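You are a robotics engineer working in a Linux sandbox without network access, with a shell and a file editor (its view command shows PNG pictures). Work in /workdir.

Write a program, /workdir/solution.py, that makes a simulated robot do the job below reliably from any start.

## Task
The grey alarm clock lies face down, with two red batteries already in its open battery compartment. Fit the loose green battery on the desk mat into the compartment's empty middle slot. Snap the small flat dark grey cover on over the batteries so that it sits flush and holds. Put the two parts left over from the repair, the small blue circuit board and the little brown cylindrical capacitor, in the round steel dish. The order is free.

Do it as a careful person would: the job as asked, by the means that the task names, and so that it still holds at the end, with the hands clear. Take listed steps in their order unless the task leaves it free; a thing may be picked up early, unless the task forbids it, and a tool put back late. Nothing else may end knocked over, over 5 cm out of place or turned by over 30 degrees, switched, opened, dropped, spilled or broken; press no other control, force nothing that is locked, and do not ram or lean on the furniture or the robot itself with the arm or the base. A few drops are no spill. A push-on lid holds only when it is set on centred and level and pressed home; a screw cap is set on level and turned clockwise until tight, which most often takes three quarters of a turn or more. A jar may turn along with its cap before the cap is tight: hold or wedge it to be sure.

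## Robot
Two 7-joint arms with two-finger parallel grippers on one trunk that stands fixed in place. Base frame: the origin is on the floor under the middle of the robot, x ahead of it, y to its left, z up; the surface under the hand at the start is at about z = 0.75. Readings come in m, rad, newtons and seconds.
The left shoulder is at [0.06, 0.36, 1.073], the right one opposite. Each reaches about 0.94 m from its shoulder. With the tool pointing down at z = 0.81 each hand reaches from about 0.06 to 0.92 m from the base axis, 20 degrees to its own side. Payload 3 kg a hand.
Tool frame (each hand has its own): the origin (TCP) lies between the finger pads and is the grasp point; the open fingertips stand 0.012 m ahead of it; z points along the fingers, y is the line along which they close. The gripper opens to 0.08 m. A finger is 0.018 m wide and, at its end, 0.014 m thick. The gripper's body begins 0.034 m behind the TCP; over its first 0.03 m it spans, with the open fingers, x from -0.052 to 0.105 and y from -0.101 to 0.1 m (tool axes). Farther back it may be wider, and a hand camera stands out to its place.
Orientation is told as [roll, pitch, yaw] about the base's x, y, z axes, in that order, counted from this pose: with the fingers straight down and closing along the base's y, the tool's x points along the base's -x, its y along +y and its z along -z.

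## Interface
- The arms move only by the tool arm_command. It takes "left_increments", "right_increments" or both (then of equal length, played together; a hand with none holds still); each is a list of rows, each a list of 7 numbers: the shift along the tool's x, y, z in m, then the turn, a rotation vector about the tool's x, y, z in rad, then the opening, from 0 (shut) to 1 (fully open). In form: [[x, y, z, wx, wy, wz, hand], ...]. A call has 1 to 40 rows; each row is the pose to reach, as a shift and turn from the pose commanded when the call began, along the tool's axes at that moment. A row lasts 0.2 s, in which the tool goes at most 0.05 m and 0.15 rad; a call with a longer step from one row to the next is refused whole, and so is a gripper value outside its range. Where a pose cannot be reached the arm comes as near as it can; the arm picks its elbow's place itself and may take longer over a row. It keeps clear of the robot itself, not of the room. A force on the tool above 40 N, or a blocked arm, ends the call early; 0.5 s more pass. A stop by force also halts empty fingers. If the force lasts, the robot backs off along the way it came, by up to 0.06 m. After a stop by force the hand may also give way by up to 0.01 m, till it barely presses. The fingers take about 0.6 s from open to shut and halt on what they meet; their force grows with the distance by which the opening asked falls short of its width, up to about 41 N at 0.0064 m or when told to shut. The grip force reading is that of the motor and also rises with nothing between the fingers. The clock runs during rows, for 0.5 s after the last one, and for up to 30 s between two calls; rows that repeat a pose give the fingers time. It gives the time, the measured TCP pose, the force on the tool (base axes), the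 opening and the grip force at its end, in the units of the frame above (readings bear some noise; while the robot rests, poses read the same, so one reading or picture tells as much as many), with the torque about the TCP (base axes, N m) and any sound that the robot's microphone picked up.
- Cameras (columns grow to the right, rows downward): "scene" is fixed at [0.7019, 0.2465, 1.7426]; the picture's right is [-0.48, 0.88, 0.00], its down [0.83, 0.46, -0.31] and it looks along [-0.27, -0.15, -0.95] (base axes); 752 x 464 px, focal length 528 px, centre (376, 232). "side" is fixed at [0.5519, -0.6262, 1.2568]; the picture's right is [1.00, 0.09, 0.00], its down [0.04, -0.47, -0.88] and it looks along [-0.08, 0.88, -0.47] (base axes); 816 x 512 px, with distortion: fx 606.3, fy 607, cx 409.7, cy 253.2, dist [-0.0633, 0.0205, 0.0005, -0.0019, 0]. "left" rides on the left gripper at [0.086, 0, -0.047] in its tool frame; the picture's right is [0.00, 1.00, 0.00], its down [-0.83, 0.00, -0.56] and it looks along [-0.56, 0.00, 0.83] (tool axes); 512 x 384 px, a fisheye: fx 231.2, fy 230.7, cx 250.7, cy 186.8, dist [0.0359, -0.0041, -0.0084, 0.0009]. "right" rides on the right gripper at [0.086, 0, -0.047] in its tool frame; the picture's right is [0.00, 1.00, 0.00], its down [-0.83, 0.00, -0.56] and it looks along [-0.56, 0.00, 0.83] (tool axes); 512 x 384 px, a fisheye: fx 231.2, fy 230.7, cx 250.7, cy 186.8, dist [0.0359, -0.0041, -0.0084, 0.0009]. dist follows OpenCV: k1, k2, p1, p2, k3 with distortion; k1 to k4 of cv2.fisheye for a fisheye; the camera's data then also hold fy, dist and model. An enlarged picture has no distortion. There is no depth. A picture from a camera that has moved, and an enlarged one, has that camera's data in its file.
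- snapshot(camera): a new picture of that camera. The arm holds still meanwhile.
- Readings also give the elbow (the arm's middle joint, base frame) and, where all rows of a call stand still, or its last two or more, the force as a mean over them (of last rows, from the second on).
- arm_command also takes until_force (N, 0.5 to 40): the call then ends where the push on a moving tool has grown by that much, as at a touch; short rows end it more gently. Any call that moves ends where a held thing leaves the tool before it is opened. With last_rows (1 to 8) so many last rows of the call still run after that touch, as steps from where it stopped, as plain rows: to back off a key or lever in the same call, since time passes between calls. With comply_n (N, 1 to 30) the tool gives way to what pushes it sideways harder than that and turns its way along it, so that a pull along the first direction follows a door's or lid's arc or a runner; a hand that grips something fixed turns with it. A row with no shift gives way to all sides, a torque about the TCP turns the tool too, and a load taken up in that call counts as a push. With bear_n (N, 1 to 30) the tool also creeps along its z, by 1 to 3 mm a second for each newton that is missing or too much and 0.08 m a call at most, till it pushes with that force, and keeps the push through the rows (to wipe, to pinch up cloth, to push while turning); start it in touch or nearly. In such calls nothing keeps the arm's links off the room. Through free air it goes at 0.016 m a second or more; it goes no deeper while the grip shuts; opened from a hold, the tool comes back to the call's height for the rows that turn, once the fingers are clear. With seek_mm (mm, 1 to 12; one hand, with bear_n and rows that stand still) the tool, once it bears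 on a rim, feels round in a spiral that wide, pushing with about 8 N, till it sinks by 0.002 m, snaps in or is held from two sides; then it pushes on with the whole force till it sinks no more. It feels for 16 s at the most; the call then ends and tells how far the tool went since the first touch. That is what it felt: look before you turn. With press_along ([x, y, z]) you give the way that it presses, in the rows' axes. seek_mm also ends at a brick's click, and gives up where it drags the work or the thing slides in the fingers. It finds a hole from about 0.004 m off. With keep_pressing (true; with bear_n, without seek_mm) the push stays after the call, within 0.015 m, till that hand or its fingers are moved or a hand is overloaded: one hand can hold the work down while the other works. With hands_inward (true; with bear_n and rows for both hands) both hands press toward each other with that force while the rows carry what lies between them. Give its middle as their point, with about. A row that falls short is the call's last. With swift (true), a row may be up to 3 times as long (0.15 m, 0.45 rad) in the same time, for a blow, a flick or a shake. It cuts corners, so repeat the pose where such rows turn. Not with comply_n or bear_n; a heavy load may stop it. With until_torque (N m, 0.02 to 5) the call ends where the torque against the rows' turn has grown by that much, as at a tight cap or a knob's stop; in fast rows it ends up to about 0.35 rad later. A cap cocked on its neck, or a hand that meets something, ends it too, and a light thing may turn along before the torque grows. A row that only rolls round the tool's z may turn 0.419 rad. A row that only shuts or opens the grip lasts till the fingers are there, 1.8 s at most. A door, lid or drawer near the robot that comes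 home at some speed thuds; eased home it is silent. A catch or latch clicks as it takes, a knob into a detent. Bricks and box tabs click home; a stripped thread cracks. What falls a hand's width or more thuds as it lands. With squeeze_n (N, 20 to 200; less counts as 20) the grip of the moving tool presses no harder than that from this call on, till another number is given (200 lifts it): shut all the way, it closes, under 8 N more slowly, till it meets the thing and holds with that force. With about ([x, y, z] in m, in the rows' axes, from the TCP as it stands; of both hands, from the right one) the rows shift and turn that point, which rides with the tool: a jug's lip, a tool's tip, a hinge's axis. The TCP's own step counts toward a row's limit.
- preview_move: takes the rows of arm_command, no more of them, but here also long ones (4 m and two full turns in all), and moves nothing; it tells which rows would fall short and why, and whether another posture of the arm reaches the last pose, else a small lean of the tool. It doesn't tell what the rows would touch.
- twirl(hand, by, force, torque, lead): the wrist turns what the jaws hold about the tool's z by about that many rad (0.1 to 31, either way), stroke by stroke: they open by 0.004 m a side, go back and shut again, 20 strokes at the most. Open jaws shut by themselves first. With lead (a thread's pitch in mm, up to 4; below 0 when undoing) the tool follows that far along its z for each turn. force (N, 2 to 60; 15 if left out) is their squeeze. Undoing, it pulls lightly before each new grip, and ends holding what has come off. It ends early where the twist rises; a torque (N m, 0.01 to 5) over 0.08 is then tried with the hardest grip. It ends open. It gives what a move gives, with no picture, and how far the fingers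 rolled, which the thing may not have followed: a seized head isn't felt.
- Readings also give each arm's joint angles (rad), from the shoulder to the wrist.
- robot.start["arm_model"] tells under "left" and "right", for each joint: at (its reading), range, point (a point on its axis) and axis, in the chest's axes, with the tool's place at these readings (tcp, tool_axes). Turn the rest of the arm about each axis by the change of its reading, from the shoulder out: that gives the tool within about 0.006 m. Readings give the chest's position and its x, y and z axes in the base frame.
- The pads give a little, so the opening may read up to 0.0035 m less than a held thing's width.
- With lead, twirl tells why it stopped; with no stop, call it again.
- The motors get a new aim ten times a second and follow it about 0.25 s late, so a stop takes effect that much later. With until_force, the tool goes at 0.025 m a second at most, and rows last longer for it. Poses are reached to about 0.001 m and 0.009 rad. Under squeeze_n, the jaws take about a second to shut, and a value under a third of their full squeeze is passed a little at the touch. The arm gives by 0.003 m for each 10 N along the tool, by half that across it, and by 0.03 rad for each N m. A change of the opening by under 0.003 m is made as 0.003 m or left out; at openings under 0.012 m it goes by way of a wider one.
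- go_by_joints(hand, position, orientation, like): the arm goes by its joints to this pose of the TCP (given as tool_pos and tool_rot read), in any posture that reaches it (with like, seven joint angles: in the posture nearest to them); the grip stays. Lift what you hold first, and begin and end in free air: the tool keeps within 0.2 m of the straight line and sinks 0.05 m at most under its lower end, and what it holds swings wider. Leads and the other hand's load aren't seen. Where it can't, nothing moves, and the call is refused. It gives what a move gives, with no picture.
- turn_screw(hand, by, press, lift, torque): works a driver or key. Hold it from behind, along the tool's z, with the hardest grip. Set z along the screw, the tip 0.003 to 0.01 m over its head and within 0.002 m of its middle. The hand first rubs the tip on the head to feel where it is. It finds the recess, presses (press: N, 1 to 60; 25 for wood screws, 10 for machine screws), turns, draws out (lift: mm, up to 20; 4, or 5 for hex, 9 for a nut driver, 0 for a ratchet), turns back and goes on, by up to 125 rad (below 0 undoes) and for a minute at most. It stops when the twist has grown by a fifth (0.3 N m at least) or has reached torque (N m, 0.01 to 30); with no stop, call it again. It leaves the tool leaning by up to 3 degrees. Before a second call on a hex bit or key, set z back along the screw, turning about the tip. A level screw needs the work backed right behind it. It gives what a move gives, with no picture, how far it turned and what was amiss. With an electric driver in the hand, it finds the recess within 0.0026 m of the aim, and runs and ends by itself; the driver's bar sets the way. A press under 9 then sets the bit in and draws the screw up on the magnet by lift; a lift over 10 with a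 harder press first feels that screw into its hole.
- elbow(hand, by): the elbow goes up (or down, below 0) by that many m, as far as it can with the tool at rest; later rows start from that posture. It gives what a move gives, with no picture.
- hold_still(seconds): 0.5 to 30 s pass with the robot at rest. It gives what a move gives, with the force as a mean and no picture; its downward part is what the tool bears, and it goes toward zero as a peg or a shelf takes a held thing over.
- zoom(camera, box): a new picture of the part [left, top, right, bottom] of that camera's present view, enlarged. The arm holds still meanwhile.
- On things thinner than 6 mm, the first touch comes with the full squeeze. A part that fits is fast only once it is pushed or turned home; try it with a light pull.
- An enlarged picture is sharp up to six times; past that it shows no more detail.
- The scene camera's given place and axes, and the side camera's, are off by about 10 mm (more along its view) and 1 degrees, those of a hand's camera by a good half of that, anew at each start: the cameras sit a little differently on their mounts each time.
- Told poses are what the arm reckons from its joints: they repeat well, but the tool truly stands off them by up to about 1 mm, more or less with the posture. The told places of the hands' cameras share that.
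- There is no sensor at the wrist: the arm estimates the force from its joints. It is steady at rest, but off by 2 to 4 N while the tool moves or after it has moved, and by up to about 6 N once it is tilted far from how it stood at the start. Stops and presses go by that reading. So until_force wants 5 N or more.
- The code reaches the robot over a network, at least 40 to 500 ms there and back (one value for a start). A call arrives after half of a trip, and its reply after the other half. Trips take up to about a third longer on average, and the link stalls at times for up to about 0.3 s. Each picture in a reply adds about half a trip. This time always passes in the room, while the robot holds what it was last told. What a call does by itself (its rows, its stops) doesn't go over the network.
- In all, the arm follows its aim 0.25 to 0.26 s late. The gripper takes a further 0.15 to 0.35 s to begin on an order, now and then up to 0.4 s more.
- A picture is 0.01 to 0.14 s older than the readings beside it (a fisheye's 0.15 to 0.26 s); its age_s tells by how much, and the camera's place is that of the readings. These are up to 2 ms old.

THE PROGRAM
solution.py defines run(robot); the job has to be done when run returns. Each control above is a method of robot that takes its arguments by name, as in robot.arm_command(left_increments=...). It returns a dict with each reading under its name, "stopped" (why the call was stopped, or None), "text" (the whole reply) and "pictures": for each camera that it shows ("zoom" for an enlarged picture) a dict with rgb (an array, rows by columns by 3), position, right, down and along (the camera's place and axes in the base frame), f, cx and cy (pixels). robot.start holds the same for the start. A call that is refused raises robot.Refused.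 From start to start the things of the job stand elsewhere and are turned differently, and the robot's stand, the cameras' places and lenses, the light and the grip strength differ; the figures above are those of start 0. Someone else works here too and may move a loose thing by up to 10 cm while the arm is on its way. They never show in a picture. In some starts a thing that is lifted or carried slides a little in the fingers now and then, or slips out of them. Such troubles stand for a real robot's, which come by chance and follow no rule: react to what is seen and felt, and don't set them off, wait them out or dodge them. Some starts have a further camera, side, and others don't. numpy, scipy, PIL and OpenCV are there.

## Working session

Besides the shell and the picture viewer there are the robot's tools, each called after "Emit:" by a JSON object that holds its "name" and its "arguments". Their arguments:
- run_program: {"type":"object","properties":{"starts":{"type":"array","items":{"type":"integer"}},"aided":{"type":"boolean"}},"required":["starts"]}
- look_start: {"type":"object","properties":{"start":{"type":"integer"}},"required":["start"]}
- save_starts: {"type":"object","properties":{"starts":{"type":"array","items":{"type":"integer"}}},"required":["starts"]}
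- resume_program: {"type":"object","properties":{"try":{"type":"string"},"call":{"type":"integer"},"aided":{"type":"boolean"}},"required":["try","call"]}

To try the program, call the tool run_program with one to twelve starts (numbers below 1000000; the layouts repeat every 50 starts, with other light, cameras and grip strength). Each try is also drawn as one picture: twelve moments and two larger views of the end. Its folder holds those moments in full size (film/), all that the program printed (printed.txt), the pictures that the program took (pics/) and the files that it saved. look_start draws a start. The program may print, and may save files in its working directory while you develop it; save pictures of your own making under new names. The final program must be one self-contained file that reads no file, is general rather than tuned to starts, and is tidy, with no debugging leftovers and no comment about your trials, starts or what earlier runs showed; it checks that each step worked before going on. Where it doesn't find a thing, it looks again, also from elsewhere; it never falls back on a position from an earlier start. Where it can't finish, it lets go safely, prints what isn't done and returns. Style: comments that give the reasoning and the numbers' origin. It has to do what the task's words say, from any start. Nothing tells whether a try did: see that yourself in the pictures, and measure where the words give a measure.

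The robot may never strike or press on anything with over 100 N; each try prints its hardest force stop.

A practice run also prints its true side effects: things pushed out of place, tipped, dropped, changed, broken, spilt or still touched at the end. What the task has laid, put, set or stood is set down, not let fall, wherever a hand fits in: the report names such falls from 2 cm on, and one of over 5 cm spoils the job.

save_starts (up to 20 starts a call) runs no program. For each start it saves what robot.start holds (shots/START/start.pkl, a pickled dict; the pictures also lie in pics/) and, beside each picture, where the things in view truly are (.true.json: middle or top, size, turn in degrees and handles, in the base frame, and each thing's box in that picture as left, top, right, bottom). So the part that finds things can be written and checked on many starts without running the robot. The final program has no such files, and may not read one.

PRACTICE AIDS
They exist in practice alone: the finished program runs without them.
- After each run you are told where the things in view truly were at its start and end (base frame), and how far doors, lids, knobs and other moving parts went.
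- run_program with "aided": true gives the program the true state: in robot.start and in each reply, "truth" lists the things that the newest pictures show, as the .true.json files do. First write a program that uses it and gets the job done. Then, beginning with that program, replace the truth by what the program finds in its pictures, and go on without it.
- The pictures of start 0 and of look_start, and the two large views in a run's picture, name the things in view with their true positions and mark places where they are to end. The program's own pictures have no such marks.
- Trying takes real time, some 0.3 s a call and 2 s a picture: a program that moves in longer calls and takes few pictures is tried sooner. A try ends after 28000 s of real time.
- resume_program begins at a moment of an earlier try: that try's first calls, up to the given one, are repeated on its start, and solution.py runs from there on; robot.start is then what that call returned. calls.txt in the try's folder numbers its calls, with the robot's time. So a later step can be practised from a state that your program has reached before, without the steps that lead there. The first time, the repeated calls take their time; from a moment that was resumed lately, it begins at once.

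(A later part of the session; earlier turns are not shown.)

```bash
cd /workdir; sed -n 1,420p src/job.py
```

```text
# ------------------------------------------------------------------------------------------------------ Handling things

# For each thing: its finder and the least score that counts (between the best of other things and its
# own worst), the camera's distance and the picture's radius for a close look, the height at which it is
# seen, and for those that are lifted their length, width and height and the squeeze (N).
# At 0.225 m the fingertips pass above the jug, wherever a lead takes them.
Kind = namedtuple("Kind", "name find least distance radius z size squeeze", defaults=(None, 0))
CAPACITOR = Kind("capacitor", find_capacitor, 0.6, 0.225, 0.06, MAT_Z, (*CAPACITOR_SIZE, 0.012), 20)
BOARD = Kind("circuit board", find_board, 0.6, 0.225, 0.06, MAT_Z, (*BOARD_SIZE, 0.004), 20)
BATTERY = Kind("battery", find_battery, 0.6, 0.225, 0.06, MAT_Z, (*BATTERY_SIZE, 0.0105), 40)
COVER = Kind("cover", find_cover, 0.58, 0.19, 0.07, MAT_Z, (*COVER_SIZE, 0.004), 30)
DISH = Kind("dish", find_dish, 0.3, 0.25, 0.115, MAT_Z)
COMPARTMENT = Kind("battery compartment", find_compartment, 0.0, 0.13, 0.045, RIM_Z)

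# Wide views from above these points take in all of the desk that the hand works on.
STATIONS = {"left": ((0.58, 0.42), (0.58, 0.17), (0.50, -0.10)), "right": ((0.50, -0.13), (0.64, -0.08))}

Grasp = namedtuple("Grasp", "pos yaw opening plain")


def footprint(thing, length, width):
    """Points all over a thing's outline on the desk."""
    grid = np.meshgrid(np.linspace(-length / 2, length / 2, 25), np.linspace(-width / 2, width / 2, 13))
    return thing.pos + np.stack(grid, axis=-1).reshape(-1, 2) @ level_axes(thing.yaw)


def grasps(kind, thing, shift):
    """Ways to take a thing, best first: plainly across it at shift from its middle, else shifted or turned."""
    length, width, _ = kind.size
    body = footprint(thing, length, width)
    ways = [(0, shift, 0)] + [(turn, length * k, 0) for turn in (0, 20, -20, 35, -35) for k in (0, 0.25, -0.25)]
    if kind is not CAPACITOR:    # its wires rule out a grasp from end to end or on the very end
        ways[4:4] = [(90, 0, 0), (0, 0.38 * length, 0), (0, -0.38 * length, 0), (90, 0, 0.007), (90, 0, -0.007)]
    for slack, (turn, *offset) in product((0.006, 0.003), ways):    # things are located to about 1 mm
        pos, yaw = thing.pos + offset @ level_axes(thing.yaw), thing.yaw + rad(turn)
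        along, across = level_axes(yaw) @ (body - pos).T
        across = across[np.abs(along) < 0.011]    # what lies between the fingers, which are 18 mm wide
        yield Grasp(pos + (across.max() + across.min()) / 2 * level_axes(yaw)[1], yaw,
                    np.ptp(across) + slack, [turn, *offset] == [0, shift, 0])


def room(grasp, obstacles, shift=0.0):
    """How far the fingers, shifted so, stay from obstacles: points whose z counts from the fingertips."""
    along, across = np.abs(level_axes(grasp.yaw) @ (obstacles - grasp.pos - shift).T)
    thickness = np.interp(obstacles[:, 2], [0.018, 0.035], [0.015, 0.0265])    # measured in the hand's pictures
    return np.maximum(along - 0.0095, across - grasp.opening / 2 - thickness).min(initial=0.1)


class Desk:
    """What both hands have learnt about the desk."""

    def __init__(self):
        self.seen = {}          # for each kind of thing, where it was last seen or let go
        self.vacated = {}       # and the pose of the hand that first lifted it, where there is now room
        self.open_mat = None    # a patch of mat that is good for measuring a camera's mount
        self.dish_slides = 0


class Worker(Hand):
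    """A hand that finds things, picks them up and sets them down."""

    def __init__(self, robot, side, desk):
        super().__init__(robot, side)
        self.desk, self.ready = desk, False
        self.overview, self.view = [], None    # the latest wide views, and the latest close one
        self.doubted = np.zeros(3)             # where a glance last failed to find a thing
        self.load = None                       # the kind of thing in the fingers
        self.taken = None                      # the pose at which it was lifted, and the opening that it kept
        self.grip = None                       # from its middle to the TCP, as it lay

    def survey(self, shift=0.0, yaw=0.0):
        """Take wide views of this hand's part of the desk."""
        spots = [np.array([x + shift, y - shift, MAT_Z]) for x, y in STATIONS[self.side]]
        self.overview = [(self.look(spot, 0.38, 0.21, yaw), spot) for spot in spots]

    def sightings(self, kind, views):
        """The three best matches in wide views; close looks decide between them.

        Matches well beyond all that has been found so far are left alone: the monitor stands there.
        """
        far = max((thing.pos[0] for thing in self.desk.seen.values()), default=np.inf) + 0.09
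        found = [thing for view, spot in views for thing in kind.find(view, spot, 0.25, 0.0008)
                 if thing.score > 0.8 * kind.least and thing.pos[0] < far]
        return sorted(found, key=lambda thing: -thing.score)[:3]

    def prepare(self):
        """Survey the desk, then measure the camera's mount over the open mat where the loose parts lie."""
        self.survey()
        spots = [spot for _, spot in self.overview]
        parts = [thing.pos for kind in (BATTERY, BOARD, CAPACITOR)
                 for thing in self.sightings(kind, self.overview)[:1] if thing.score > 0.85]
        if self.desk.open_mat is not None:
            spots.insert(0, self.desk.open_mat)
        elif parts:
            spots.insert(0, at_height(np.mean(parts, axis=0), MAT_Z))
        for spot in spots:
            error = mount_error(self.calibration_views(spot), spot)
            if error is not None:
                self.error, self.ready, self.desk.open_mat = error, True, spot
                self.overview = [(view.corrected(self.error), spot) for view, spot in self.overview]
                print('   mount', self.side, error.tolist())  #dbg
                return
        raise Setback("the camera's mount could not be measured")

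    def leads(self, kind):
        """Where to look for a thing: where it was and round there, then all over the desk from three sides."""
        if kind in self.desk.seen:
            yield self.desk.seen[kind]
            spot = at_height(self.desk.seen[kind].pos, MAT_Z)
            yield from self.sightings(kind, [(self.look(spot, 0.30, 0.19, self.yaw), spot)])
        else:
            yield from self.sightings(kind, self.overview)
        for shift, yaw in ((0.0, 0.0), (0.07, rad(-80)), (-0.07, rad(80))):
            self.survey(shift, yaw)
            yield from self.sightings(kind, self.overview)

    def spot(self, kind, near, reach):
        """The best match in the latest close view within reach of this point, or None."""
        found = kind.find(self.view, at_height(near, kind.z), reach, 0.0002)
        return max(found, key=lambda thing: thing.score, default=None)

    def close_look(self, kind, lead):
        """The thing near this lead, or None.

        It is seen from straight above, so that its height does not matter, or else, in case glare has
        hidden it, from 15 degrees aside.
        """
        for pitch in rad([16, 1]):
            for _ in range(3):
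                point = at_height(lead.pos, kind.z)
                yaw = wrap(lead.yaw, self.facing(point), np.pi)
                self.view = self.look(point, kind.distance, kind.radius, yaw, pitch)
                thing = self.spot(kind, point, 0.06)
                if thing is None or thing.score < kind.least:
                    break
                if apart(thing.pos, point) < 0.012:
                    return thing
                lead = thing
        return None

    def locate(self, kind):
        """Where a thing is now, by a close look."""
        for lead in self.leads(kind):
            thing = self.close_look(kind, lead)
            if thing:
                self.desk.seen[kind] = thing
                return thing
        raise Setback(f"the {kind.name} is nowhere to be seen")

    def glance(self, kind, thing, radius, play=0.009):
        """A last look from where the hand has arrived, since things may get moved while it is on its way.

        The view is oblique, so a thing's height alone shifts it by 5 mm. Glare may spoil it too, so a
        place that a close look has confirmed since is not doubted again.
        """
        self.view = self.picture(thing.pos, radius)
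        now = self.spot(kind, thing.pos, 0.04)
        print('   glance', kind.name, now and (np.round((now.pos - thing.pos) * 1000, 1), round(np.degrees(wrap(now.yaw - thing.yaw)), 1), round(now.score, 2)))  #dbg
        if now and apart(now.pos, thing.pos) < play:
            return now
        if apart(self.doubted, thing.pos) < 0.004:
            return thing
        self.doubted = thing.pos
        raise Setback(f"the {kind.name} is no longer where it was")

    def obstacles(self, kind, thing, floor):
        """What stands above the floor round the thing just located: the other loose parts, and all that is tall."""
        spot = at_height(thing.pos, MAT_Z)
        view = self.look(spot, 0.225, 0.10, self.yaw)
        self.move(self.pos + 0.05 * heading(self.yaw + np.pi / 2), self.yaw, self.pose[4], hold=1)
        points = raised_points(view, self.picture(spot, 0.10), spot, floor - MAT_Z + 0.012)    # the noise is 4 mm
        own = (np.abs((points - thing.pos) @ level_axes(thing.yaw).T) < np.array(kind.size[:2]) / 2 + 0.004).all(axis=1)
        points = [points[~own] - floor * UP]
        for other in {CAPACITOR, BOARD, BATTERY} - {kind}:
            for part in other.find(view, spot, 0.10, 0.0004):
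                if floor < part.pos[2] < floor + 0.012:    # its outer 2 mm may be brushed aside
                    points.append(footprint(part, other.size[0] - 0.004, other.size[1] - 0.004) - floor * UP)
        return np.concatenate(points)

    def feel(self, point, yaw):
        """Bring the shut fingertips down on something expected at this point; the height at which they meet it."""
        self.rise(CARRY_Z + 0.015)
        self.move(at_height(point, max(point[2] + 0.03 + TIP, CARRY_Z + 0.015)), yaw, opening=0.0, hold=3)
        self.settle(at_height(point, max(point[2] + 0.012 + TIP, CARRY_Z)), yaw)
        return self.touch(point[2] + TIP) - TIP

    def bear(self, point, push, **options):
        """Bear down with the fingertips on what they have met at this point, with about this force."""
        goal = np.r_[point + (TIP - push / STIFFNESS) * UP, self.yaw, 0, 0]
        return self.follow(goal, step=0.002, hold=1, **options)

    def drag(self, point, yaw, shift):
        """Slide a thing by this shift with the shut fingertips on top of it, at this point."""
        height = self.feel(point, self.in_line(yaw, point))
        print('   drag', np.round(point, 4), np.round(shift, 3), round(height, 4))  #dbg
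        if abs(height - point[2]) < 0.009:
            self.bear(at_height(point, height), 7)    # the rubber pads hold better than the mat does
            self.bear(at_height(point + shift, height), 7, until_force=15)
            print('   dragged', self.force)  #dbg
        self.rise(self.pos[2] + 0.01, step=0.003)
        self.rise(TRAVEL_Z)

    def make_room(self, kind, thing, floor, obstacles):
        """Drag a thing that the fingers do not fit round to the nearest place where they do."""
        holds = [Grasp(thing.pos + [a * kind.size[0], b] @ level_axes(thing.yaw), thing.yaw + turn, 0.0, False)
                 for a, b, turn in product((0, 0.3, -0.3), (0, 0.007, -0.007), (0, np.pi / 2))]
        hold = max(holds, key=lambda hold: min(room(hold, obstacles), 0.003))
        plain = next(grasps(kind, thing, 0.0))
        shifts = [far * heading(rad(angle)) for far in (0.015, 0.03, 0.045) for angle in range(0, 360, 15)]
        shift = max(shifts, key=lambda shift: min(room(plain, obstacles, shift), 0.008)
                    + 3 * min(room(hold, obstacles, shift / 2), room(hold, obstacles, shift), 0.0))
        if room(hold, obstacles) > -0.002:
            self.drag(at_height(hold.pos, floor + kind.size[2]), hold.yaw, shift)
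            self.desk.seen[kind] = thing._replace(pos=thing.pos + shift)

    def pick(self, kind, thing, shift=0.0, yaw_near=None):
        """Lift the thing just located; True if it lay on the mat and could be taken plainly.

        Of the two yaws that give each grasp, the one nearer to yaw_near is used.
        """
        floor = thing.pos[2] - kind.size[2] / 2
        floor = next((level for level in (MAT_Z, RIM_Z) if abs(floor - level) < 0.007), floor)
        obstacles = self.obstacles(kind, thing, floor)
        ways = [way for way in grasps(kind, thing, shift) if room(way, obstacles) > 0]
        ways.sort(key=lambda way: -min(room(way, obstacles), 0.002))
        for attempt in range(4):
            if not ways or attempt == 3:
                self.make_room(kind, thing, floor, obstacles)
                raise Setback(f"the fingers find no room round the {kind.name}")
            grasp = ways.pop(0)
            print('   grasp', kind.name, np.round(grasp.pos, 4), 'turn', round(np.degrees(grasp.yaw - thing.yaw)), 'open', round(grasp.opening, 4), grasp.plain, 'room', round(room(grasp, obstacles), 4), 'floor', round(floor, 4))  #dbg
            yaw = wrap(grasp.yaw, self.easy_yaw(grasp.pos) if yaw_near is None else yaw_near, np.pi)
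            self.rise(TRAVEL_Z)
            self.move(at_height(grasp.pos, TRAVEL_Z), yaw, opening=grasp.opening, hold=2)
            self.settle(at_height(grasp.pos, max(CARRY_Z, floor + 0.03 + TIP)), yaw)
            if floor == MAT_Z:    # what lies higher is too near the lens to be known
                self.glance(kind, thing, 0.04)
            height = self.touch(floor + TIP, 0.006)
            print('   touch', round(height - TIP, 4))  #dbg
            if height < floor + TIP + 0.004:
                break
            # Something unseen is in the way: go on with the grasps that are most unlike this one.
            ways.sort(key=lambda way: abs(wrap(way.yaw - grasp.yaw, period=np.pi)) < rad(10))
        # The fingertips grip just clear of what they felt, or, if they felt nothing, at the thing's underside.
        self.move(at_height(grasp.pos, (height if height > floor + TIP - 0.003 else floor + TIP) + 0.0003))
        self.follow(self.pose, 0.0, squeeze_n=kind.squeeze)
        if self.width < kind.size[1] - 0.004:    # the pads give, so the reading may be 3.5 mm short
            self.set_opening(grasp.opening)
            raise Setback(f"the fingers missed the {kind.name}")
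        self.load, self.taken, self.sounds = kind, np.r_[self.measured(), self.width], ""
        self.grip = self.taken[:3] - thing.pos
        if floor == MAT_Z and DISH in self.desk.seen:
            self.clear_of_dish(thing)
        self.desk.vacated.setdefault(kind, self.taken)
        # A thing that lay aslant hangs below the fingertips: down to the mat, or 13 mm into the compartment.
        self.rise(self.taken[2] + (0.024 if floor == RIM_Z else CARRY_Z - TIP - MAT_Z), step=0.02)
        return grasp.plain and floor == MAT_Z

    def clear_of_dish(self, thing):
        """Draw the thing just gripped out from under the dish's flaring wall, which it would lift along."""
        away = at_height(thing.pos - self.desk.seen[DISH].pos, 0.0)
        under = DISH_RADIUS + np.hypot(*self.load.size[:2]) / 2 + 0.003 - np.linalg.norm(away)
        if under > 0:
            print('   under', round(under, 4))  #dbg
            self.move(self.pos + 0.002 * UP + under * away / np.linalg.norm(away), step=0.005)
            self.taken = np.r_[at_height(self.measured(), self.taken[2]), self.taken[3:]]

    def holding(self):
        """The fingers shut further once the load has left them."""
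        return self.load is not None and self.width > self.taken[6] - 0.004

    def carry(self, point, yaw):
        """Take the load level to above the point; it goes up first if it is low."""
        self.rise(CARRY_Z, step=0.02)
        self.settle(at_height(point, max(CARRY_Z, self.pos[2])), yaw, step=0.03)

    def unload(self):
        """Note where the load has left the hand, as the place to look for it."""
        self.desk.seen[self.load], self.load = Thing(self.pos, self.yaw, 1.0), None

    def release(self, gap=0.006):
        """Open just enough to come clear, and go up."""
        if not self.holding():
            raise Setback(f"the {self.load.name} slipped out")
        self.unload()
        self.set_opening(max(self.width + gap, 0.0125))    # under 12 mm the jaws would open wider on the way
        self.rise(self.pos[2] + 0.025, step=0.008)

    def set_down(self, pose):
        """Set the load down where a hand in this pose has taken something from."""
        self.carry(pose[:3], self.in_line(pose[3], pose[:3]))
        self.touch(pose[2])
        self.release()

    def let_go(self):
        """After a setback: what is still held goes back where it was taken from."""
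        try:
            if self.holding():
                self.set_down(self.taken)
        except Setback:
            if self.holding():
                self.touch(MAT_Z + TIP)
                self.release()
        if self.load:
            self.unload()
        self.rise(TRAVEL_Z)
        self.untwist()


# ------------------------------------------------------------------------------------------------------------- The dish

def in_dish(thing, dish):
    return apart(thing.pos, dish.pos) < 0.055    # its floor is 115 mm across


def slide_dish(hand, dish, part):
    """Slide the dish away from a part that has come to lie under its flaring wall, but never far in all."""
    if hand.desk.dish_slides < 2:
        hand.desk.dish_slides += 1
        away = np.arctan2(*(dish.pos - part.pos)[1::-1])
        hand.drag(at_height(dish.pos + 0.015 * heading(away), DISH_FLOOR_Z), away, 0.024 * heading(away))
        raise Setback("the dish was in the way")


def put_in_dish(hand, kind):
    """Set a part down on the dish's floor, off the middle so that both lie side by side."""
    dish = hand.locate(DISH)
    try:
        part = hand.locate(kind)
    except Setback:    # a part that slipped out near the dish may be hidden by it
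        if kind in hand.desk.seen and 0.055 < apart(hand.desk.seen[kind].pos, dish.pos) < 0.16:
            slide_dish(hand, dish, hand.desk.seen[kind])
        raise
    if in_dish(part, dish):
        return
    if apart(part.pos, dish.pos) < DISH_RADIUS + 0.012 and part.pos[2] < DISH_Z - 0.015:
        slide_dish(hand, dish, part)
    hand.pick(kind, part, yaw_near=hand.easy_yaw(part.pos) - rad(60))
    # The gripper's long side and its camera are turned away from the jug beyond the mat's end.
    yaw = max(rad(-90), hand.easy_yaw(dish.pos) - TURN)
    aside = (0.0325 - hand.width / 2) * heading(yaw + np.pi / 2)    # the outer finger stays 10 mm off the wall
    other = hand.desk.seen.get(BOARD if kind is CAPACITOR else CAPACITOR)
    if other and in_dish(other, dish) and (other.pos - dish.pos) @ aside > 0:
        aside = -aside
    hand.carry(dish.pos + aside, yaw)
    hand.glance(DISH, dish._replace(pos=at_height(dish.pos, DISH_FLOOR_Z)), 0.1, play=0.015)
    # A part that has slid in the fingers hangs lower and touches sooner; the rim would be 28 mm sooner.
    early = hand.touch(DISH_FLOOR_Z + TIP) - (DISH_FLOOR_Z + TIP)
    print('   dish floor', round(early, 4))  #dbg
    if not -0.004 < early < 0.016:
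        raise Setback("the dish's floor is not where it was seen")
    hand.release()
    if not in_dish(hand.locate(kind), hand.locate(DISH)):
        raise Setback(f"the {kind.name} is not in the dish")


# ---------------------------------------------------------------------------------------------------------- The battery

def along(slot, distance, z):
    """A point on the middle slot's axis, this far from its middle toward the spring."""
    return at_height(slot.pos + distance * heading(slot.yaw), z)


def approach_slot(hand, yaw):
    """Carry the load to just short of the compartment, which the camera then sees past it; where it is now."""
    slot = hand.desk.seen[COMPARTMENT]
    hand.carry(slot.pos + 0.062 * heading(yaw), yaw)
    slot = hand.desk.seen[COMPARTMENT] = hand.glance(COMPARTMENT, slot, 0.042)
    return slot


def put_battery_aside(hand):
    """Set the battery down where the loose parts have made room, clear of the dish and in the left arm's reach."""
    places = [hand.desk.vacated[kind][:4] for kind in (BOARD, CAPACITOR, BATTERY) if kind in hand.desk.vacated]
    places.insert(0, np.r_[np.mean(places, axis=0)[:3], hand.yaw])

    def ease(place):
        clearance = apart(place[:3], hand.desk.seen[DISH].pos) - DISH_RADIUS - 0.04 if DISH in hand.desk.seen else 0.0
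        return min(clearance, WRIST_REACH - 0.02 - apart(place[:3], SHOULDER["left"]), 0.0)

    hand.set_down(max(places, key=ease))


def fetch_battery(hand):
    """Bring the battery nearer if it has come to lie beyond the reach of the left arm, which is to fit it."""
    hand.survey()
    for lead in hand.sightings(BATTERY, hand.overview):
        battery = apart(lead.pos, SHOULDER["left"]) > WRIST_REACH and hand.close_look(BATTERY, lead)
        if battery:
            hand.pick(BATTERY, battery)
            put_battery_aside(hand)
            return


def raised_end(hand, battery):
    """Which end of a battery in the compartment stands higher, by touch: 1 the plus end, -1 the other, 0 neither."""
    ends = [at_height(battery.pos + way * 0.02 * heading(battery.yaw), RIM_Z + 0.003) for way in (1, -1)]
    plus, minus = (hand.feel(end, hand.in_line(battery.yaw, end)) for end in ends)
    print('   ends', round(plus, 4), round(minus, 4))  #dbg
    hand.rise(CARRY_Z, step=0.008)
    return int(np.sign(plus - minus)) if abs(plus - minus) > 0.002 else 0


def take_battery_out(hand):
    """Lift a battery that lies wrongly in the compartment by the end that stands above the rim."""
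    end = raised_end(hand, hand.desk.seen[BATTERY])
    battery = hand.locate(BATTERY)
    hand.pick(BATTERY, battery._replace(pos=at_height(battery.pos, RIM_Z + BATTERY_SIZE[1] / 2)), 0.016 * end)
    put_battery_aside(hand)


def take_battery(hand):
    """Lift the battery near its plus end; how far ahead along the tool's x its minus end then is.

    One that can only be taken in another way is first set down where there is room.
    """
    for _ in range(3):
        battery = hand.locate(BATTERY)
```

```bash
cd /workdir; sed -n 420,640p src/job.py
```

```text
        battery = hand.locate(BATTERY)
        if apart(battery.pos, SHOULDER[hand.side]) > WRIST_REACH + 0.015:
            raise Setback("the battery is out of reach")
        easy = hand.easy_yaw(battery.pos)
        way = 1 if abs(wrap(battery.yaw - easy)) < TURN else -1    # -1: the hand is turned half round
        if apart(battery.pos, hand.desk.seen[COMPARTMENT].pos) < 0.03:
            take_battery_out(hand)
        elif hand.pick(BATTERY, battery, 0.011, wrap(battery.yaw + np.pi * (way < 0), easy)):
            return way * (hand.grip @ heading(battery.yaw) + BATTERY_SIZE[0] / 2)
        else:
            put_battery_aside(hand)
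    raise Setback("the battery could not be taken the right way")


def lay_battery(hand):
    """Lay the battery into the slot, minus end down against the spring, plus end on the contact block."""
    reach = take_battery(hand)
    minus_end = np.array([reach, 0, TIP + 0.0003 - BATTERY_SIZE[1] / 2])
    slot = hand.desk.seen[COMPARTMENT]
    yaw = wrap(slot.yaw + np.pi * (reach > 0), hand.easy_yaw(slot.pos))
    slot = approach_slot(hand, yaw)
    # The fingers are too thick for the well. Tilted, they stay over its rim while the minus end dips 4 mm into
    # it, 6 mm short of the spring. The end then slides on to the spring.
    yaw, pitch = wrap(slot.yaw, yaw, np.pi), -np.sign(reach) * rad(23)
    pos = along(slot, 0.015, RIM_Z - 0.004) - tool_axes(yaw, pitch) @ minus_end
    hand.carry(pos, yaw)
    hand.settle(pos + 0.015 * UP, yaw, pitch)
    hand.follow(np.r_[pos, yaw, pitch, 0], step=0.002, until_force=6)
    short = hand.measured()[2] - pos[2]
    print('   lay short', round(short, 4))  #dbg
    if short > 0.010:
        raise Setback("the battery did not go into the slot")
    pos += (short + 0.0007) * (short > 0.0007) * UP + 0.007 * heading(slot.yaw)    # the spring's tip is at 21 mm
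    hand.follow(np.r_[pos, yaw, pitch, 0], step=0.002, until_force=6)
    hand.release(gap=0.004)


def battery_in_slot(hand):
    """The compartment, and whether the green battery lies along its middle with the plus end at the block."""
    try:
        slot = hand.locate(COMPARTMENT)
    except Setback:
        if COMPARTMENT in hand.desk.seen:    # the green battery may have come to lie on a red one
            return hand.desk.seen[COMPARTMENT], False
        raise
    for battery in find_battery(hand.view, at_height(slot.pos, RIM_Z - 0.01), 0.05, 0.0002):
        hand.desk.seen[BATTERY] = battery
        offset = level_axes(slot.yaw) @ (battery.pos - slot.pos)
        skew = wrap(battery.yaw - slot.yaw - np.pi)
        print('   battery', np.round(offset * 1000, 1), round(np.degrees(skew), 1))  #dbg
        if -0.009 < offset[0] < 0.004 and abs(offset[1]) < 0.004 and abs(skew) < rad(14):
            return slot, True
    return slot, False


def pinch(hand, slot, push):
    """Squeeze the battery against its spring so that the plus end drops off the block.

    One finger stands on the clock's back, 37 mm from the slot's middle and so beyond the spring, and holds
    the clock. The other closes on the plus end in steps, till it is 18.5 mm from the middle: 3.5 mm inside
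    the end of a seated battery. A slight roll keeps it off the rim; taking that out presses the end down.
    """
    yaw = wrap(slot.yaw - np.pi / 2, hand.easy_yaw(slot.pos))

    def stance(width, roll, z=RIM_Z - push / STIFFNESS):
        return np.r_[along(slot, 0.037, z) - tool_axes(yaw, 0, roll) @ [0, width / 2, TIP], yaw, 0, roll]

    above = stance(0.0695, -0.04, RIM_Z + 0.012)
    hand.move(above[:3] + 0.015 * UP, *above[3:], opening=0.0695)
    hand.settle(above[:3], *above[3:])
    hand.follow(stance(0.0695, -0.04), step=0.003, hold=1)
    for width, roll in ((0.066, -0.04), (0.0625, -0.04), (0.059, -0.04), (0.0555, -0.04), (0.0555, 0), (0.061, 0)):
        hand.follow(stance(width, roll), width, hold=3)
    hand.follow(stance(0.061, 0, RIM_Z + 0.02), step=0.008)


def press_battery(hand, slot):
    """Press on the plus end; True if the fingers get down to the top of a seated battery, 3 mm below the rim."""
    point = along(slot, -0.009, RIM_Z - 0.003)
    height = hand.feel(point, wrap(slot.yaw - np.pi / 2, hand.easy_yaw(slot.pos)))
    if height < RIM_Z + 0.002:
        hand.bear(point, 10)
    print('   press', round(height, 4), round(hand.tip_z, 4), hand.force)  #dbg
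    seated = hand.tip_z < RIM_Z - 0.0012
    hand.rise(RIM_Z + 0.02 + TIP, step=0.008)
    return seated


def fit_battery(hand):
    """Lay the battery in unless it lies there, then pinch and press it, harder each time, till it is seated."""
    slot, laid = battery_in_slot(hand)
    if not laid or raised_end(hand, hand.desk.seen[BATTERY]) < 0:    # one that fell in may lie with its minus end up
        lay_battery(hand)
        slot, laid = battery_in_slot(hand)
    for push in (11, 11, 13, 16, 20):
        if not laid:
            raise Setback("the battery does not lie in the slot")
        pinch(hand, slot, push)
        slot, laid = battery_in_slot(hand)
        if laid and press_battery(hand, slot):
            slot, laid = battery_in_slot(hand)
            if laid:
                return
    take_battery_out(hand)
    raise Setback("the battery would not go down")


# ------------------------------------------------------------------------------------------------------------ The cover

def cover_in_place(cover, slot):
    """Whether the cover lies within the 2.5 mm by which it overlaps the opening, its tab the right way."""
    offset = level_axes(slot.yaw) @ (cover.pos - slot.pos)
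    print('   cover', np.round(offset * 1000, 1), round(np.degrees(wrap(cover.yaw - slot.yaw)), 1), round(cover.pos[2], 4), round(cover.score, 2))  #dbg
    return np.abs(offset).max() < 0.0025 and abs(wrap(cover.yaw - slot.yaw)) < rad(4)


def lay_cover(hand, cover):
    """Set the cover on the compartment, its tab at the notch by the springs."""
    # With the camera leading the way, the cover stops short over the clock's back, not beyond its far end.
    hand.pick(COVER, cover, yaw_near=hand.easy_yaw(cover.pos) + rad(60))
    turn = hand.taken[3] - cover.yaw
    grip = level_axes(cover.yaw) @ hand.grip
    grip -= heading(turn + np.pi / 2)[:2] * (heading(turn + np.pi / 2)[:2] @ grip)    # the jaws centre it sideways
    slot = hand.desk.seen[COMPARTMENT]
    yaw = wrap(slot.yaw + turn, hand.easy_yaw(slot.pos))
    slot = approach_slot(hand, yaw)
    hand.carry(slot.pos + grip @ level_axes(slot.yaw), wrap(slot.yaw + turn, yaw))
    hand.touch(RIM_Z + 0.0015 + TIP)
    hand.release()


def press_cover(hand, slot):
    """Press on the cover's middle, harder by steps, till it snaps; True if it has and lies flush."""
    yaw = wrap(slot.yaw - np.pi / 2, hand.easy_yaw(slot.pos))
    before = hand.feel(along(slot, 0, RIM_Z + 0.003), yaw)
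    for push in range(8, 48, 3):    # push fits take up to 45 N
        if "snap" in hand.sounds or not hand.bear(along(slot, 0, before), push):
            break
    print('   snap', hand.sounds, push, hand.force, round(before, 4), round(hand.tip_z, 4))  #dbg
    hand.rise(RIM_Z + 0.008 + TIP, step=0.005)
    after = hand.touch(RIM_Z + 0.002 + TIP) - TIP
    print('   after', round(after, 4))  #dbg
    hand.rise(CARRY_Z, step=0.008)
    # Loose, its top stands about 1.3 mm higher than when it is home, 2 mm above the rim.
    return ("snap" in hand.sounds or before - after > 0.0008) and after < RIM_Z + 0.004


def lay_cover_flat(hand):
    """A cover that slips out over the clock's end comes to lean there; if so, put it back on the mat."""
    slot = hand.desk.seen[COMPARTMENT]
    end = along(slot, 0.118, MAT_Z + 0.02)    # the clock ends 96 mm from the slot's middle
    view = hand.look(end, 0.19, 0.07, wrap(slot.yaw + np.pi, hand.easy_yaw(end)), 0.0)
    found = [find_leaning_cover(view, end, slot.yaw, rad(tilt)) for tilt in (0, 12, 24, 36, 48)]
    best = int(np.argmax([cover.score for cover in found]))
    if best > 1 and found[best].score > 0.64:    # with the tilt free, other things score up to 0.6
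        hand.pick(COVER, found[best]._replace(pos=found[best].pos - 0.003 * UP))
        hand.set_down(hand.desk.vacated[COVER])


def fit_cover(hand):
    """Lay the cover on, centred, and press it home; if it will not go, a battery may be in its way."""
    again = COVER in hand.desk.vacated
    if again:
        lay_cover_flat(hand)
    cover = hand.locate(COVER)
    if again and apart(cover.pos, hand.desk.seen[COMPARTMENT].pos) > 0.065:    # the batteries are open to view
        if not battery_in_slot(hand)[1]:
            fit_battery(hand)
        cover = hand.locate(COVER)
    if not cover_in_place(cover, hand.desk.seen[COMPARTMENT]):
        lay_cover(hand, cover)
        if not cover_in_place(hand.locate(COVER), hand.desk.seen[COMPARTMENT]):
            raise Setback("the cover does not lie centred on the compartment")
    if not press_cover(hand, hand.desk.seen[COMPARTMENT]):
        hand.pick(COVER, hand.locate(COVER))
        hand.set_down(hand.desk.vacated[COVER])
        fit_battery(hand)
        raise Setback("the cover did not snap")
    cover_in_place(hand.locate(COVER), hand.desk.seen[COMPARTMENT])  #dbg


# -------------------------------------------------------------------------------------------------------- The whole job

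def attempt(hand, other, step, tries):
    """Do a step, afresh after each setback; what went wrong last, or None once it is done."""
    for _ in range(tries):
        try:
            other.park()
            if not hand.ready:
                hand.prepare()
            step(hand)
            return None
        except (Setback, ValueError, cv2.error) as setback:    # the latter two: a picture that makes no sense
            trouble = str(setback)
            print('SETBACK', type(setback).__name__[:3], trouble[:90])  #dbg
        with suppress(Setback):
            hand.let_go()
    return trouble


def run(robot):
    """The parts go first, which makes room for the battery. Each further round checks them and makes up the rest."""
    desk = Desk()
    left, right = Worker(robot, "left", desk), Worker(robot, "right", desk)
    undone = {"battery": "not begun", "cover": "not begun"}
    for last in (False, False, True):
        for kind in (BOARD, CAPACITOR):
            undone[kind.name] = attempt(right, left, lambda hand: put_in_dish(hand, kind), 4)
        if last or not undone["cover"]:
            break
        if undone["battery"]:
            attempt(right, left, fetch_battery, 3)
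            undone["battery"] = attempt(left, right, fit_battery, 6)
        if not undone["battery"]:
            undone["cover"] = attempt(left, right, fit_cover, 6)
    for hand in (left, right):
        with suppress(Setback):
            hand.park()
    for name, trouble in undone.items():
        if trouble:
            print(f"Not done: the {name} ({trouble}).")
```

```bash
cd /workdir; cat src/see.py; cat dev/lg.sh; cat dev/logwrap.py
```

```text
# ---------------------------------------------------------------------------------------------------- Finding things

# The things, as measured in close-up pictures and by touch.
RIM_Z = MAT_Z + 0.039          # the clock's back, round the compartment
DISH_Z = MAT_Z + 0.042         # the dish's rim
DISH_FLOOR_Z = MAT_Z + 0.014
DISH_RADIUS = 0.074
OPENING_SIZE = (0.052, 0.0348)
COVER_SIZE = (0.057, 0.040)
BOARD_SIZE = (0.0425, 0.032)
CAPACITOR_SIZE = (0.025, 0.012)    # without its wires
BATTERY_SIZE = (0.0445, 0.0105)
SLEEVE = 0.0345                # a battery's coloured part; the gold band and the nub follow it
SLEEVE_OFFSET = 0.0046         # from the middle of that part to the middle of the battery

Thing = namedtuple("Thing", "pos yaw score")
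Patch = namedtuple("Patch", "pos yaw length width fill")

# Each find_... yields the matches within reach of a centre, from a plan with scale metres to the pixel.
# Their limits on shape leave about a fifth of play round the true sizes, for glints and stripes.


def disc(size, scale):
    """A round kernel that is this many metres across in a plan."""
    return cv2.getStructuringElement(cv2.MORPH_ELLIPSE, (2 * round(size / scale / 2) + 1,) * 2)


def patches(plan, mask, gap):
    """Rectangles round a mask's parts that are wholly in view, specks removed and glints up to gap bridged."""
    inside = cv2.erode(plan.seen.astype(np.uint8), np.ones((5, 5)), borderValue=0)
    mask = cv2.morphologyEx((mask & plan.seen).astype(np.uint8), cv2.MORPH_OPEN, disc(0.0011, plan.scale))
    joined = cv2.morphologyEx(mask, cv2.MORPH_CLOSE, disc(gap, plan.scale))
    for contour in cv2.findContours(joined, cv2.RETR_EXTERNAL, cv2.CHAIN_APPROX_SIMPLE)[0]:
        middle, sides, angle = cv2.minAreaRect(contour)
        if min(sides) > 1 and inside[contour[:, 0, 1], contour[:, 0, 0]].all():
            yield Patch(plan.point(middle), plan.yaw + rad(angle + 90 * (sides[1] > sides[0])),
                        (max(sides) + 1) * plan.scale, (min(sides) + 1) * plan.scale,
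                        cv2.contourArea(contour) / np.prod(sides))


def cut_out(view, pos, yaw, along, across):
    """The picture within these ranges (metres from pos, along the heading yaw and across it)."""
    plan = Plan(view, pos, np.abs([along, across]).max(), 0.0004, yaw)
    (left, right), (top, bottom) = np.round(plan.middle + np.sort([along, across]) / plan.scale).astype(int)
    return plan.rgb[top:bottom + 1, left:right + 1]


def gold_heading(view, patch):
    """The heading of a battery's plus end and how much of the band there is gold."""
    ends = [patch.yaw, patch.yaw + np.pi]
    band = (patch.length / 2 + 0.002, patch.length / 2 + 0.006)
    gold = [colours(cut_out(view, patch.pos, end, band, (-0.003, 0.003)))["gold"].mean() for end in ends]
    return ends[int(np.argmax(gold))], max(gold)


def likeness(size, true_size):
    """1 for the true size, less otherwise. What lies up on the clock looks up to a third larger."""
    return float(np.exp(-abs(np.log(size / true_size)))) if 0.85 < size / true_size < 1.42 else 0.0


def nearer(view, pos, zoom):
    """Where a thing is that looks larger than life by this factor in a plan at the height of pos.

    Sizes are measured to about 3 %, so a little more than life says nothing.
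    """
    return view.position + (np.array(pos) - view.position) / (zoom if zoom > 1.05 else 1.0)


def find_battery(view, centre, reach, scale):
    """A long green sleeve with a gold band beyond one end; its heading is that of this end, the plus."""
    plan = Plan(view, centre + BATTERY_SIZE[1] / 2 * UP, reach, scale)
    for patch in patches(plan, colours(plan.rgb)["green"], 0.004):
        if likeness(patch.length, SLEEVE) and 0.17 < patch.width / patch.length < 0.42:
            yaw, gold = gold_heading(view, patch)
            if gold > 0.25:
                pos = nearer(view, patch.pos, patch.length / SLEEVE) + SLEEVE_OFFSET * heading(yaw)
                yield Thing(pos, yaw, likeness(patch.length, SLEEVE))


def find_board(view, centre, reach, scale):
    """A well filled blue rectangle of the board's size."""
    plan = Plan(view, at_height(centre, MAT_Z + 0.002), reach, scale)
    masks = colours(plan.rgb)
    # In glare it is hardly bluer than the mat. Its underside is all green, the clock's own board only half.
    # The wide gap is for another part that lies across it.
    for shade, gap, trust in (("blue", 0.004, 1.0), ("pale blue", 0.004, 0.9), ("green", 0.004, 0.85),
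                              ("blue", 0.018, 0.8)):
        for patch in patches(plan, masks[shade], gap):
            score = likeness(patch.length, BOARD_SIZE[0]) * likeness(patch.width, BOARD_SIZE[1])
            if score and patch.fill > 0.6:
                # Its mirror image in the dish's wall may add to one side, but hardly to both.
                zoom = min(patch.length / BOARD_SIZE[0], patch.width / BOARD_SIZE[1])
                yield Thing(nearer(view, patch.pos, zoom), patch.yaw, score * trust)


def find_capacitor(view, centre, reach, scale):
    """A brown body of the capacitor's length with a white stripe along it."""
    length, width = CAPACITOR_SIZE
    plan = Plan(view, at_height(centre, MAT_Z + width / 2), reach, scale)
    for patch in patches(plan, colours(plan.rgb)["brown"], 0.008):
        if not (likeness(patch.length, length) and 0.14 < patch.width / patch.length < 0.8):
            continue
        # Its white stripe may hide the brown on one side, which is then the brighter side.
        edge = patch.width / 2
        sides = [np.median(cut_out(view, patch.pos, patch.yaw + turn, (-0.01, 0.01), (edge, edge + 0.002)))
                 for turn in (0, np.pi)]
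        hidden = max(0.0, width - patch.width) * np.sign(sides[0] - sides[1])
        pos = patch.pos + hidden / 2 * heading(patch.yaw + np.pi / 2)
        body = cut_out(view, pos, patch.yaw, (-0.01, 0.01), (-0.0045, 0.0045))
        brown = colours(body)["brown"]
        if brown.mean() < 0.2:
            continue
        filled = (brown | (body.min(axis=2) > 1.8 * np.median(body[brown][:, 1]))).mean()
        # It lies on the mat or on steel, unlike the brown of the desk or the fringe of a red lead.
        around = colours(cut_out(view, pos, patch.yaw, (-0.025, 0.025), (-0.018, 0.018)))
        score = likeness(patch.length, length) * filled * min(1.0, around["grey"].mean() / 0.8)
        if filled > 0.75 and score > 0.5 and around["deep red"].mean() < 0.04:
            yield Thing(nearer(view, pos, patch.length / length), patch.yaw, score)


def slopes(plan, blur, limit):
    """Change of the log brightness per blur width, squashed to under 1 so that white lines count no more than rims."""
    shade = cv2.GaussianBlur(np.log(plan.rgb.mean(axis=2, dtype=np.float32) + 8), (0, 0), blur / plan.scale)
    inside = cv2.erode(plan.seen.astype(np.uint8), disc(6 * blur, plan.scale))
    steps = np.array(np.gradient(shade)[::-1]) * (blur / plan.scale)
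    return steps / (np.hypot(*steps) + limit) * inside


def find_dish(view, centre, reach, scale):
    """Spun steel: its edges run round the middle at the rim, its glints straight out from it on the floor."""
    scale = max(scale, 0.001)
    x, y = np.meshgrid(*[np.arange(-0.08, 0.0801, scale)] * 2)
    radius, doubled = np.hypot(x, y), 2 * np.arctan2(y, x)

    def roundness(z, inner, outer, limit):
        plan = Plan(view, at_height(centre, z), reach + DISH_RADIUS, scale)
        dx, dy = slopes(plan, 0.0015, limit)
        band = (inner < radius) & (radius < outer)
        return plan, sum(cv2.filter2D(edges, -1, band * wave(doubled) / band.sum(), borderType=cv2.BORDER_CONSTANT)
                         for edges, wave in ((dx * dx - dy * dy, np.cos), (2 * dx * dy, np.sin)))

    plan, rim = roundness(DISH_Z, DISH_RADIUS - 0.002, DISH_RADIUS + 0.002, 0.02)
    floor = -roundness(DISH_FLOOR_Z, 0.008, 0.045, 0.003)[1]
    # Parts in the dish spoil the floor's look, so the rim counts double and the floor never for nothing.
    _, best, _, place = cv2.minMaxLoc(np.cbrt(np.maximum(rim, 0) ** 2 * np.maximum(floor, 0.08)))
    yield Thing(plan.point(place), 0.0, best)


def best_rectangle(view, centre, size, reach, scale, yaws, rate):
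    """The pose within reach of centre at which a rectangle of this size rates best.

    rate gets, for every place, the mean brightening outwards over each of the four sides and the
    mean unevenness inside.
    """
    best = Thing(centre, 0.0, -np.inf)
    length, width = np.array(size) / scale
    for yaw in yaws:
        plan = Plan(view, centre, reach + size[0] / 2 + 0.003, scale, yaw)
        along, across = slopes(plan, max(1.2 * scale, 0.0003), 0.03)
        ends, flanks = cv2.blur(along, (1, int(0.9 * width) | 1)), cv2.blur(across, (int(0.9 * length) | 1, 1))
        rough = cv2.blur(np.hypot(along, across), (int(0.8 * length) | 1, int(0.8 * width) | 1))
        span = 2 * round(reach / scale) + 1

        def shifted(image, x, y):
            return cv2.getRectSubPix(image.astype(np.float32), (span, span), (plan.middle + x, plan.middle + y))

        sides = np.array([shifted(ends, length / 2, 0), -shifted(ends, -length / 2, 0),
                          shifted(flanks, 0, width / 2), -shifted(flanks, 0, -width / 2)])
        _, score, _, place = cv2.minMaxLoc(rate(sides, shifted(rough, 0, 0)))
        if score > best.score:
            best = Thing(plan.point(np.array(place) + plan.middle - (span - 1) / 2), yaw, score)
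    return best


def cover_drawing(along, across, blur):
    """The cover's lines at these places, those across it positive and those along it negative."""
    def line(off, on, length):
        return np.exp(-0.5 * (off / blur) ** 2) * (np.abs(on) < length / 2)

    # As measured in a close-up: a tab 10 by 6 mm at one end, five ribs 3 mm apart toward the other.
    length, width = COVER_SIZE
    outline = line(np.abs(along) - length / 2, across, width) - line(np.abs(across) - width / 2, along, length)
    tab = line(along - 0.022, across, 0.010) - line(np.abs(across) - 0.005, along - 0.025, 0.006)
    ribs = sum(line(along + 0.0085 + 0.003 * k, across, 0.016) for k in range(5))
    return outline + tab + 0.4 * ribs


def find_cover(view, centre, reach, scale):
    """By its lines, for on the clock it is grey on grey; its heading is that of the end with the tab."""
    scale = max(scale, 0.0003)

    def best(spot, reach, blur, yaws, zooms):
        step = max(1, int(0.8 * blur / scale))
        plan = Plan(view, spot, reach + 0.036 * max(zooms), scale)
        dx, dy = slopes(plan, scale, 0.01)
        dark_grey = colours(plan.rgb)["grey"] & (plan.rgb.max(axis=2) < 235) & plan.seen
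        # Doubling an edge's angle makes both sides of a line count alike.
        cos, sin, foreign = (cv2.GaussianBlur(part.astype(np.float32), (0, 0), 0.8 * blur / scale)[::step, ::step]
                             for part in (dx * dx - dy * dy, 2 * dx * dy, ~dark_grey))
        clutter = cos ** 2 + sin ** 2 + 0.1 * foreign + 1e-4
        half = round(0.036 * max(zooms) / scale / step)
        grid = np.array(np.meshgrid(*[np.arange(-half, half + 1) * scale * step] * 2), np.float32)
        for yaw, zoom in product(yaws, zooms):
            along, across = np.tensordot(level_axes(yaw)[:, :2] / zoom, grid, 1)
            inside = (np.abs(along) < COVER_SIZE[0] / 2 + blur) & (np.abs(across) < COVER_SIZE[1] / 2 + blur)
            drawing = cover_drawing(along, across, blur) * inside
            match, total = (cv2.matchTemplate(image.astype(np.float32), kernel.astype(np.float32), cv2.TM_CCORR)
                            for image, kernel in ((cos * np.cos(2 * yaw) + sin * np.sin(2 * yaw), drawing),
                                                  (clutter, inside)))
            _, score, _, place = cv2.minMaxLoc(match / np.sqrt(total) / np.linalg.norm(drawing))
            yield score, tuple(plan.point((np.array(place) + half) * step)), yaw, zoom

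    # From coarse to fine. It may lie anywhere from the mat up to the clock's back, where it looks larger.
    most = (view.position[2] - MAT_Z) / (view.position[2] - RIM_Z)
    _, spot, yaw, zoom = max(best(at_height(centre, MAT_Z + 0.003), reach, 0.0015, rad(np.arange(0, 360, 6)),
                                  np.linspace(1, most, 1 + round((most - 1) / 0.06))))
    _, spot, yaw, zoom = max(best(spot, 0.004, max(scale, 0.0006), yaw + rad([-4, -2, 0, 2, 4, 177, 180, 183]),
                                  zoom + np.linspace(-0.045, 0.045, 7)))
    score, spot, yaw, zoom = max(best(spot, 0.002, max(scale, 0.0004), yaw + rad(np.linspace(-1.5, 1.5, 7)),
                                      zoom + np.linspace(-0.008, 0.008, 3)))
    yield Thing(nearer(view, spot, zoom), yaw, score)


def find_leaning_cover(view, centre, facing, tilt):
    """The cover where it leans with its face toward the heading facing: the view is turned till that lies level."""
    turn = Rotation.from_rotvec(-tilt * heading(facing + np.pi / 2)).as_matrix()
    level = View(view.rgb, centre + turn @ (view.position - centre), turn @ view.axes, view.f, view.centre)
    cover = next(find_cover(level, centre, 0.04, 0.0004))
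    print('   lean', round(np.degrees(tilt)), np.round(centre + turn.T @ (cover.pos - centre), 4), round(np.degrees(cover.yaw)), round(cover.score, 2))  #dbg
    return cover._replace(pos=centre + turn.T @ (cover.pos - centre))


def find_compartment(view, centre, reach, scale):
    """The opening round two red batteries; its heading is from their gold ends to the middle spring."""
    plan = Plan(view, at_height(centre, RIM_Z - 0.006), reach, scale)
    reds = [patch for patch in patches(plan, colours(plan.rgb)["red"], 0.0035)
            if 0.8 < patch.length / SLEEVE < 1.2 and 0.005 < patch.width < 0.017]    # with its glow on the wall
    for one, other in combinations(reds, 2):    # side by side, two slots of 11.5 mm apart
        turn = wrap(other.yaw - one.yaw, period=np.pi)
        between = other.pos - one.pos
        if abs(turn) < rad(12) and abs(np.linalg.norm(between) - 0.023) < 0.005 \
                and abs(between @ heading(one.yaw)) < 0.005:
            yaw = max((gold_heading(view, red) for red in (one, other)), key=lambda end: end[1])[0]
            yaw = wrap(one.yaw + turn / 2, yaw + np.pi, np.pi)
            middle = at_height((one.pos + other.pos) / 2 - 0.004 * heading(yaw), RIM_Z)
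            # The red ones lie loosely, so the exact pose comes from the rim, which is lighter than the well.
            yield best_rectangle(view, middle, OPENING_SIZE, 0.003, scale, yaw + rad(np.arange(-7, 7.1, 0.5)),
                                 lambda sides, rough: sides.mean(axis=0))


def raised_points(view, other, centre, least):
    """Points on all that stands at least this high above the mat, by the parallax between two level views."""
    base, scale = (other.position - view.position)[:2], 0.0005
    plans = [Plan(v, at_height(centre, MAT_Z), 0.095, scale, np.arctan2(base[1], base[0])) for v in (view, other)]
    greys = [16 * np.sqrt(cv2.cvtColor(plan.rgb, cv2.COLOR_RGB2GRAY), dtype=np.float32) for plan in plans]
    # The plans may be off by 2 mm across the baseline, which would lift the printed lines that run along it.
    window = cv2.createHanningWindow(greys[0].shape, cv2.CV_32F)
    off = np.clip(cv2.phaseCorrelate(greys[0] * window, greys[1] * window)[0][1], -4, 4)
    greys[1] = cv2.warpAffine(greys[1], np.array([[1, 0, 0], [0, 1, -off]]), greys[1].shape)
    matcher = cv2.StereoSGBM_create(-3, 32, 7, P1=200, P2=2000, disp12MaxDiff=1, preFilterCap=31, uniquenessRatio=5,
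                                    speckleWindowSize=200, speckleRange=1, mode=cv2.STEREO_SGBM_MODE_HH)
    shift = matcher.compute(*np.uint8(greys)) / 16 * scale
    share = shift / (shift + np.linalg.norm(base))    # of the way from the mat up to the camera
    high = (share * (view.position[2] - MAT_Z) > least) & plans[0].seen & plans[1].seen
    pixels = 2 * np.argwhere(cv2.morphologyEx(high.astype(np.uint8), cv2.MORPH_OPEN, disc(0.005, scale))[::2, ::2])
    ground = plans[0].point(pixels[:, ::-1])
    return ground + (view.position - ground) * share[pixels[:, 0], pixels[:, 1], None]
#!/bin/sh
# short log of runs: lg.sh 023
for d in /workdir/runs/$1_start${2:-*}; do echo "== $(basename $d)"; grep -v '^      \|\] t[0-9.]* held\| now clock' $d/log.txt | cut -c1-${3:-190}; done


_run = run
def run(robot):
    import traceback, time, inspect, builtins
    np.set_printoptions(suppress=True, precision=4, linewidth=200)
    F = open('log.txt', 'w'); T = {}; S = dict(n=0, pics=0, inhand={}, t=0, slot=None, ev=[])
    def log(*a): builtins.print(*a, file=F); F.flush()
    globals()['print'] = lambda *a: log(f'[{S["n"]}]', *a)
    names = {'small battery': 'bat', 'capacitor': 'cap', 'salvaged circuit board': 'pcb', 'battery cover': 'cov', 'steel parts dish': 'dish', 'alarm clock': 'clock'}
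    def merge(r, where):
        for t in r.get('truth', []):
            if t['name'] == 'centre clock battery slot': S['slot'] = np.array(t['top']), rad(t['yaw'])
        for t in r.get('truth', []):
            if t['name'] not in names: continue
            n = names[t['name']]; p = np.array(t['centre']); held = None
            if n == 'bat' and S['slot'] is not None:
                d = p - S['slot'][0]
                if abs(d @ heading(S['slot'][1])) < 0.008 and 0.007 < abs(d @ heading(S['slot'][1] + np.pi / 2)) < 0.016 and 0.78 < p[2] < 0.7865: continue
            if 'left_tool_pos' not in r:
                T.setdefault(n, t); continue
            for side in ('left', 'right'):
                if r[side + '_gripper_force'] > 8 and r[side + '_width'] > 0.003:
                    ro = r[side + '_tool_rot']; A = tool_axes(ro[2], ro[1], ro[0]); loc = A.T @ (p - r[side + '_tool_pos'])
                    if abs(loc[0]) < 0.025 and -0.005 < loc[2] < 0.0175 and abs(loc[1]) < 0.01 and n not in ('dish', 'clock'):
                        held = np.r_[loc * 1000, np.degrees(wrap(rad(t['yaw']) - ro[2], 0, np.pi)), t['tilt'], np.degrees(ro[1]), r[side + '_width'] * 1000]
            if held is not None:
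                old = S['inhand'].get(n)
                slid = old is not None and (np.abs(old[:3] - held[:3]).max() > 1.6 or abs(old[3] - held[3]) > 2.5)
                log(f'    [{S["n"]}] t{S["t"]:.1f} {"SLID" if slid else "held"} {n}', np.round(held, 1), t['centre'], t['foot_top_z'], where)
                if old is None or slid: S['inhand'][n] = held
                T[n] = t
            else:
                S['inhand'].pop(n, None)
                far = np.linalg.norm(np.array(T.setdefault(n, t)['centre']) - p)
                if far > 0.0025:
                    log(f'    [{S["n"]}] t{S["t"]:.1f} {"JUMP" if far > 0.012 else "now"} {n}', t['centre'], t['yaw'], t['tilt'], t['foot_top_z'], 'from', T[n]['centre'], where); T[n] = t
    class Px:
        start = robot.start
        Refused = robot.Refused
        def __getattr__(s, k):
            def f(**kw):
                r = getattr(robot, k)(**kw); S['n'] += 1; S['pics'] += k == 'zoom'; S['t'] = r.get('t', S['t'])
                fr = inspect.currentframe(); st = []
                while fr: st.append(fr.f_code.co_name); fr = fr.f_back
                where = '<'.join(x for x in st[1:9] if x not in ('order', 'follow', 'run', '<lambda>', '<module>', 'move'))
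                if k == 'zoom': log(f'      [{S["n"]}] pic {S["pics"]}', where, np.round(r['pictures']['zoom']['position'], 3))
                else:
                    side = kw.get('hand') or ('left' if 'left_increments' in kw else 'right')
                    log(f'      [{S["n"]}] mv', where, side, r[side + '_tool_pos'], np.round(np.degrees(r[side + '_tool_rot']), 1), 'w', r[side + '_width'], 'gf', r[side + '_gripper_force'], 'F', r[side + '_ft_force'], 'stop' if r['stopped'] else '', 'J', np.round(r[side + '_joint angles'], 2).tolist(), 'E', r[side + '_elbow'])
                merge(r, where)
                odd = [l[:260] for l in r['text'].split('\n') if k != 'zoom' and not l.startswith(('left', 'right', 't:', 'chest', 'truth')) and 'changed by as much' not in l and 'stops so far' not in l]
                if odd: log(f'    [{S["n"]}] ODD', where, odd)
                return r
            return f
    merge(robot.start, 'start'); t0 = time.process_time()
    try: _run(Px())
    except Exception: log(traceback.format_exc()); builtins.print('CRASH')
    log('calls', S['n'], 'pics', S['pics'], 't', S['t'], 'cpu', round(time.process_time() - t0))
```

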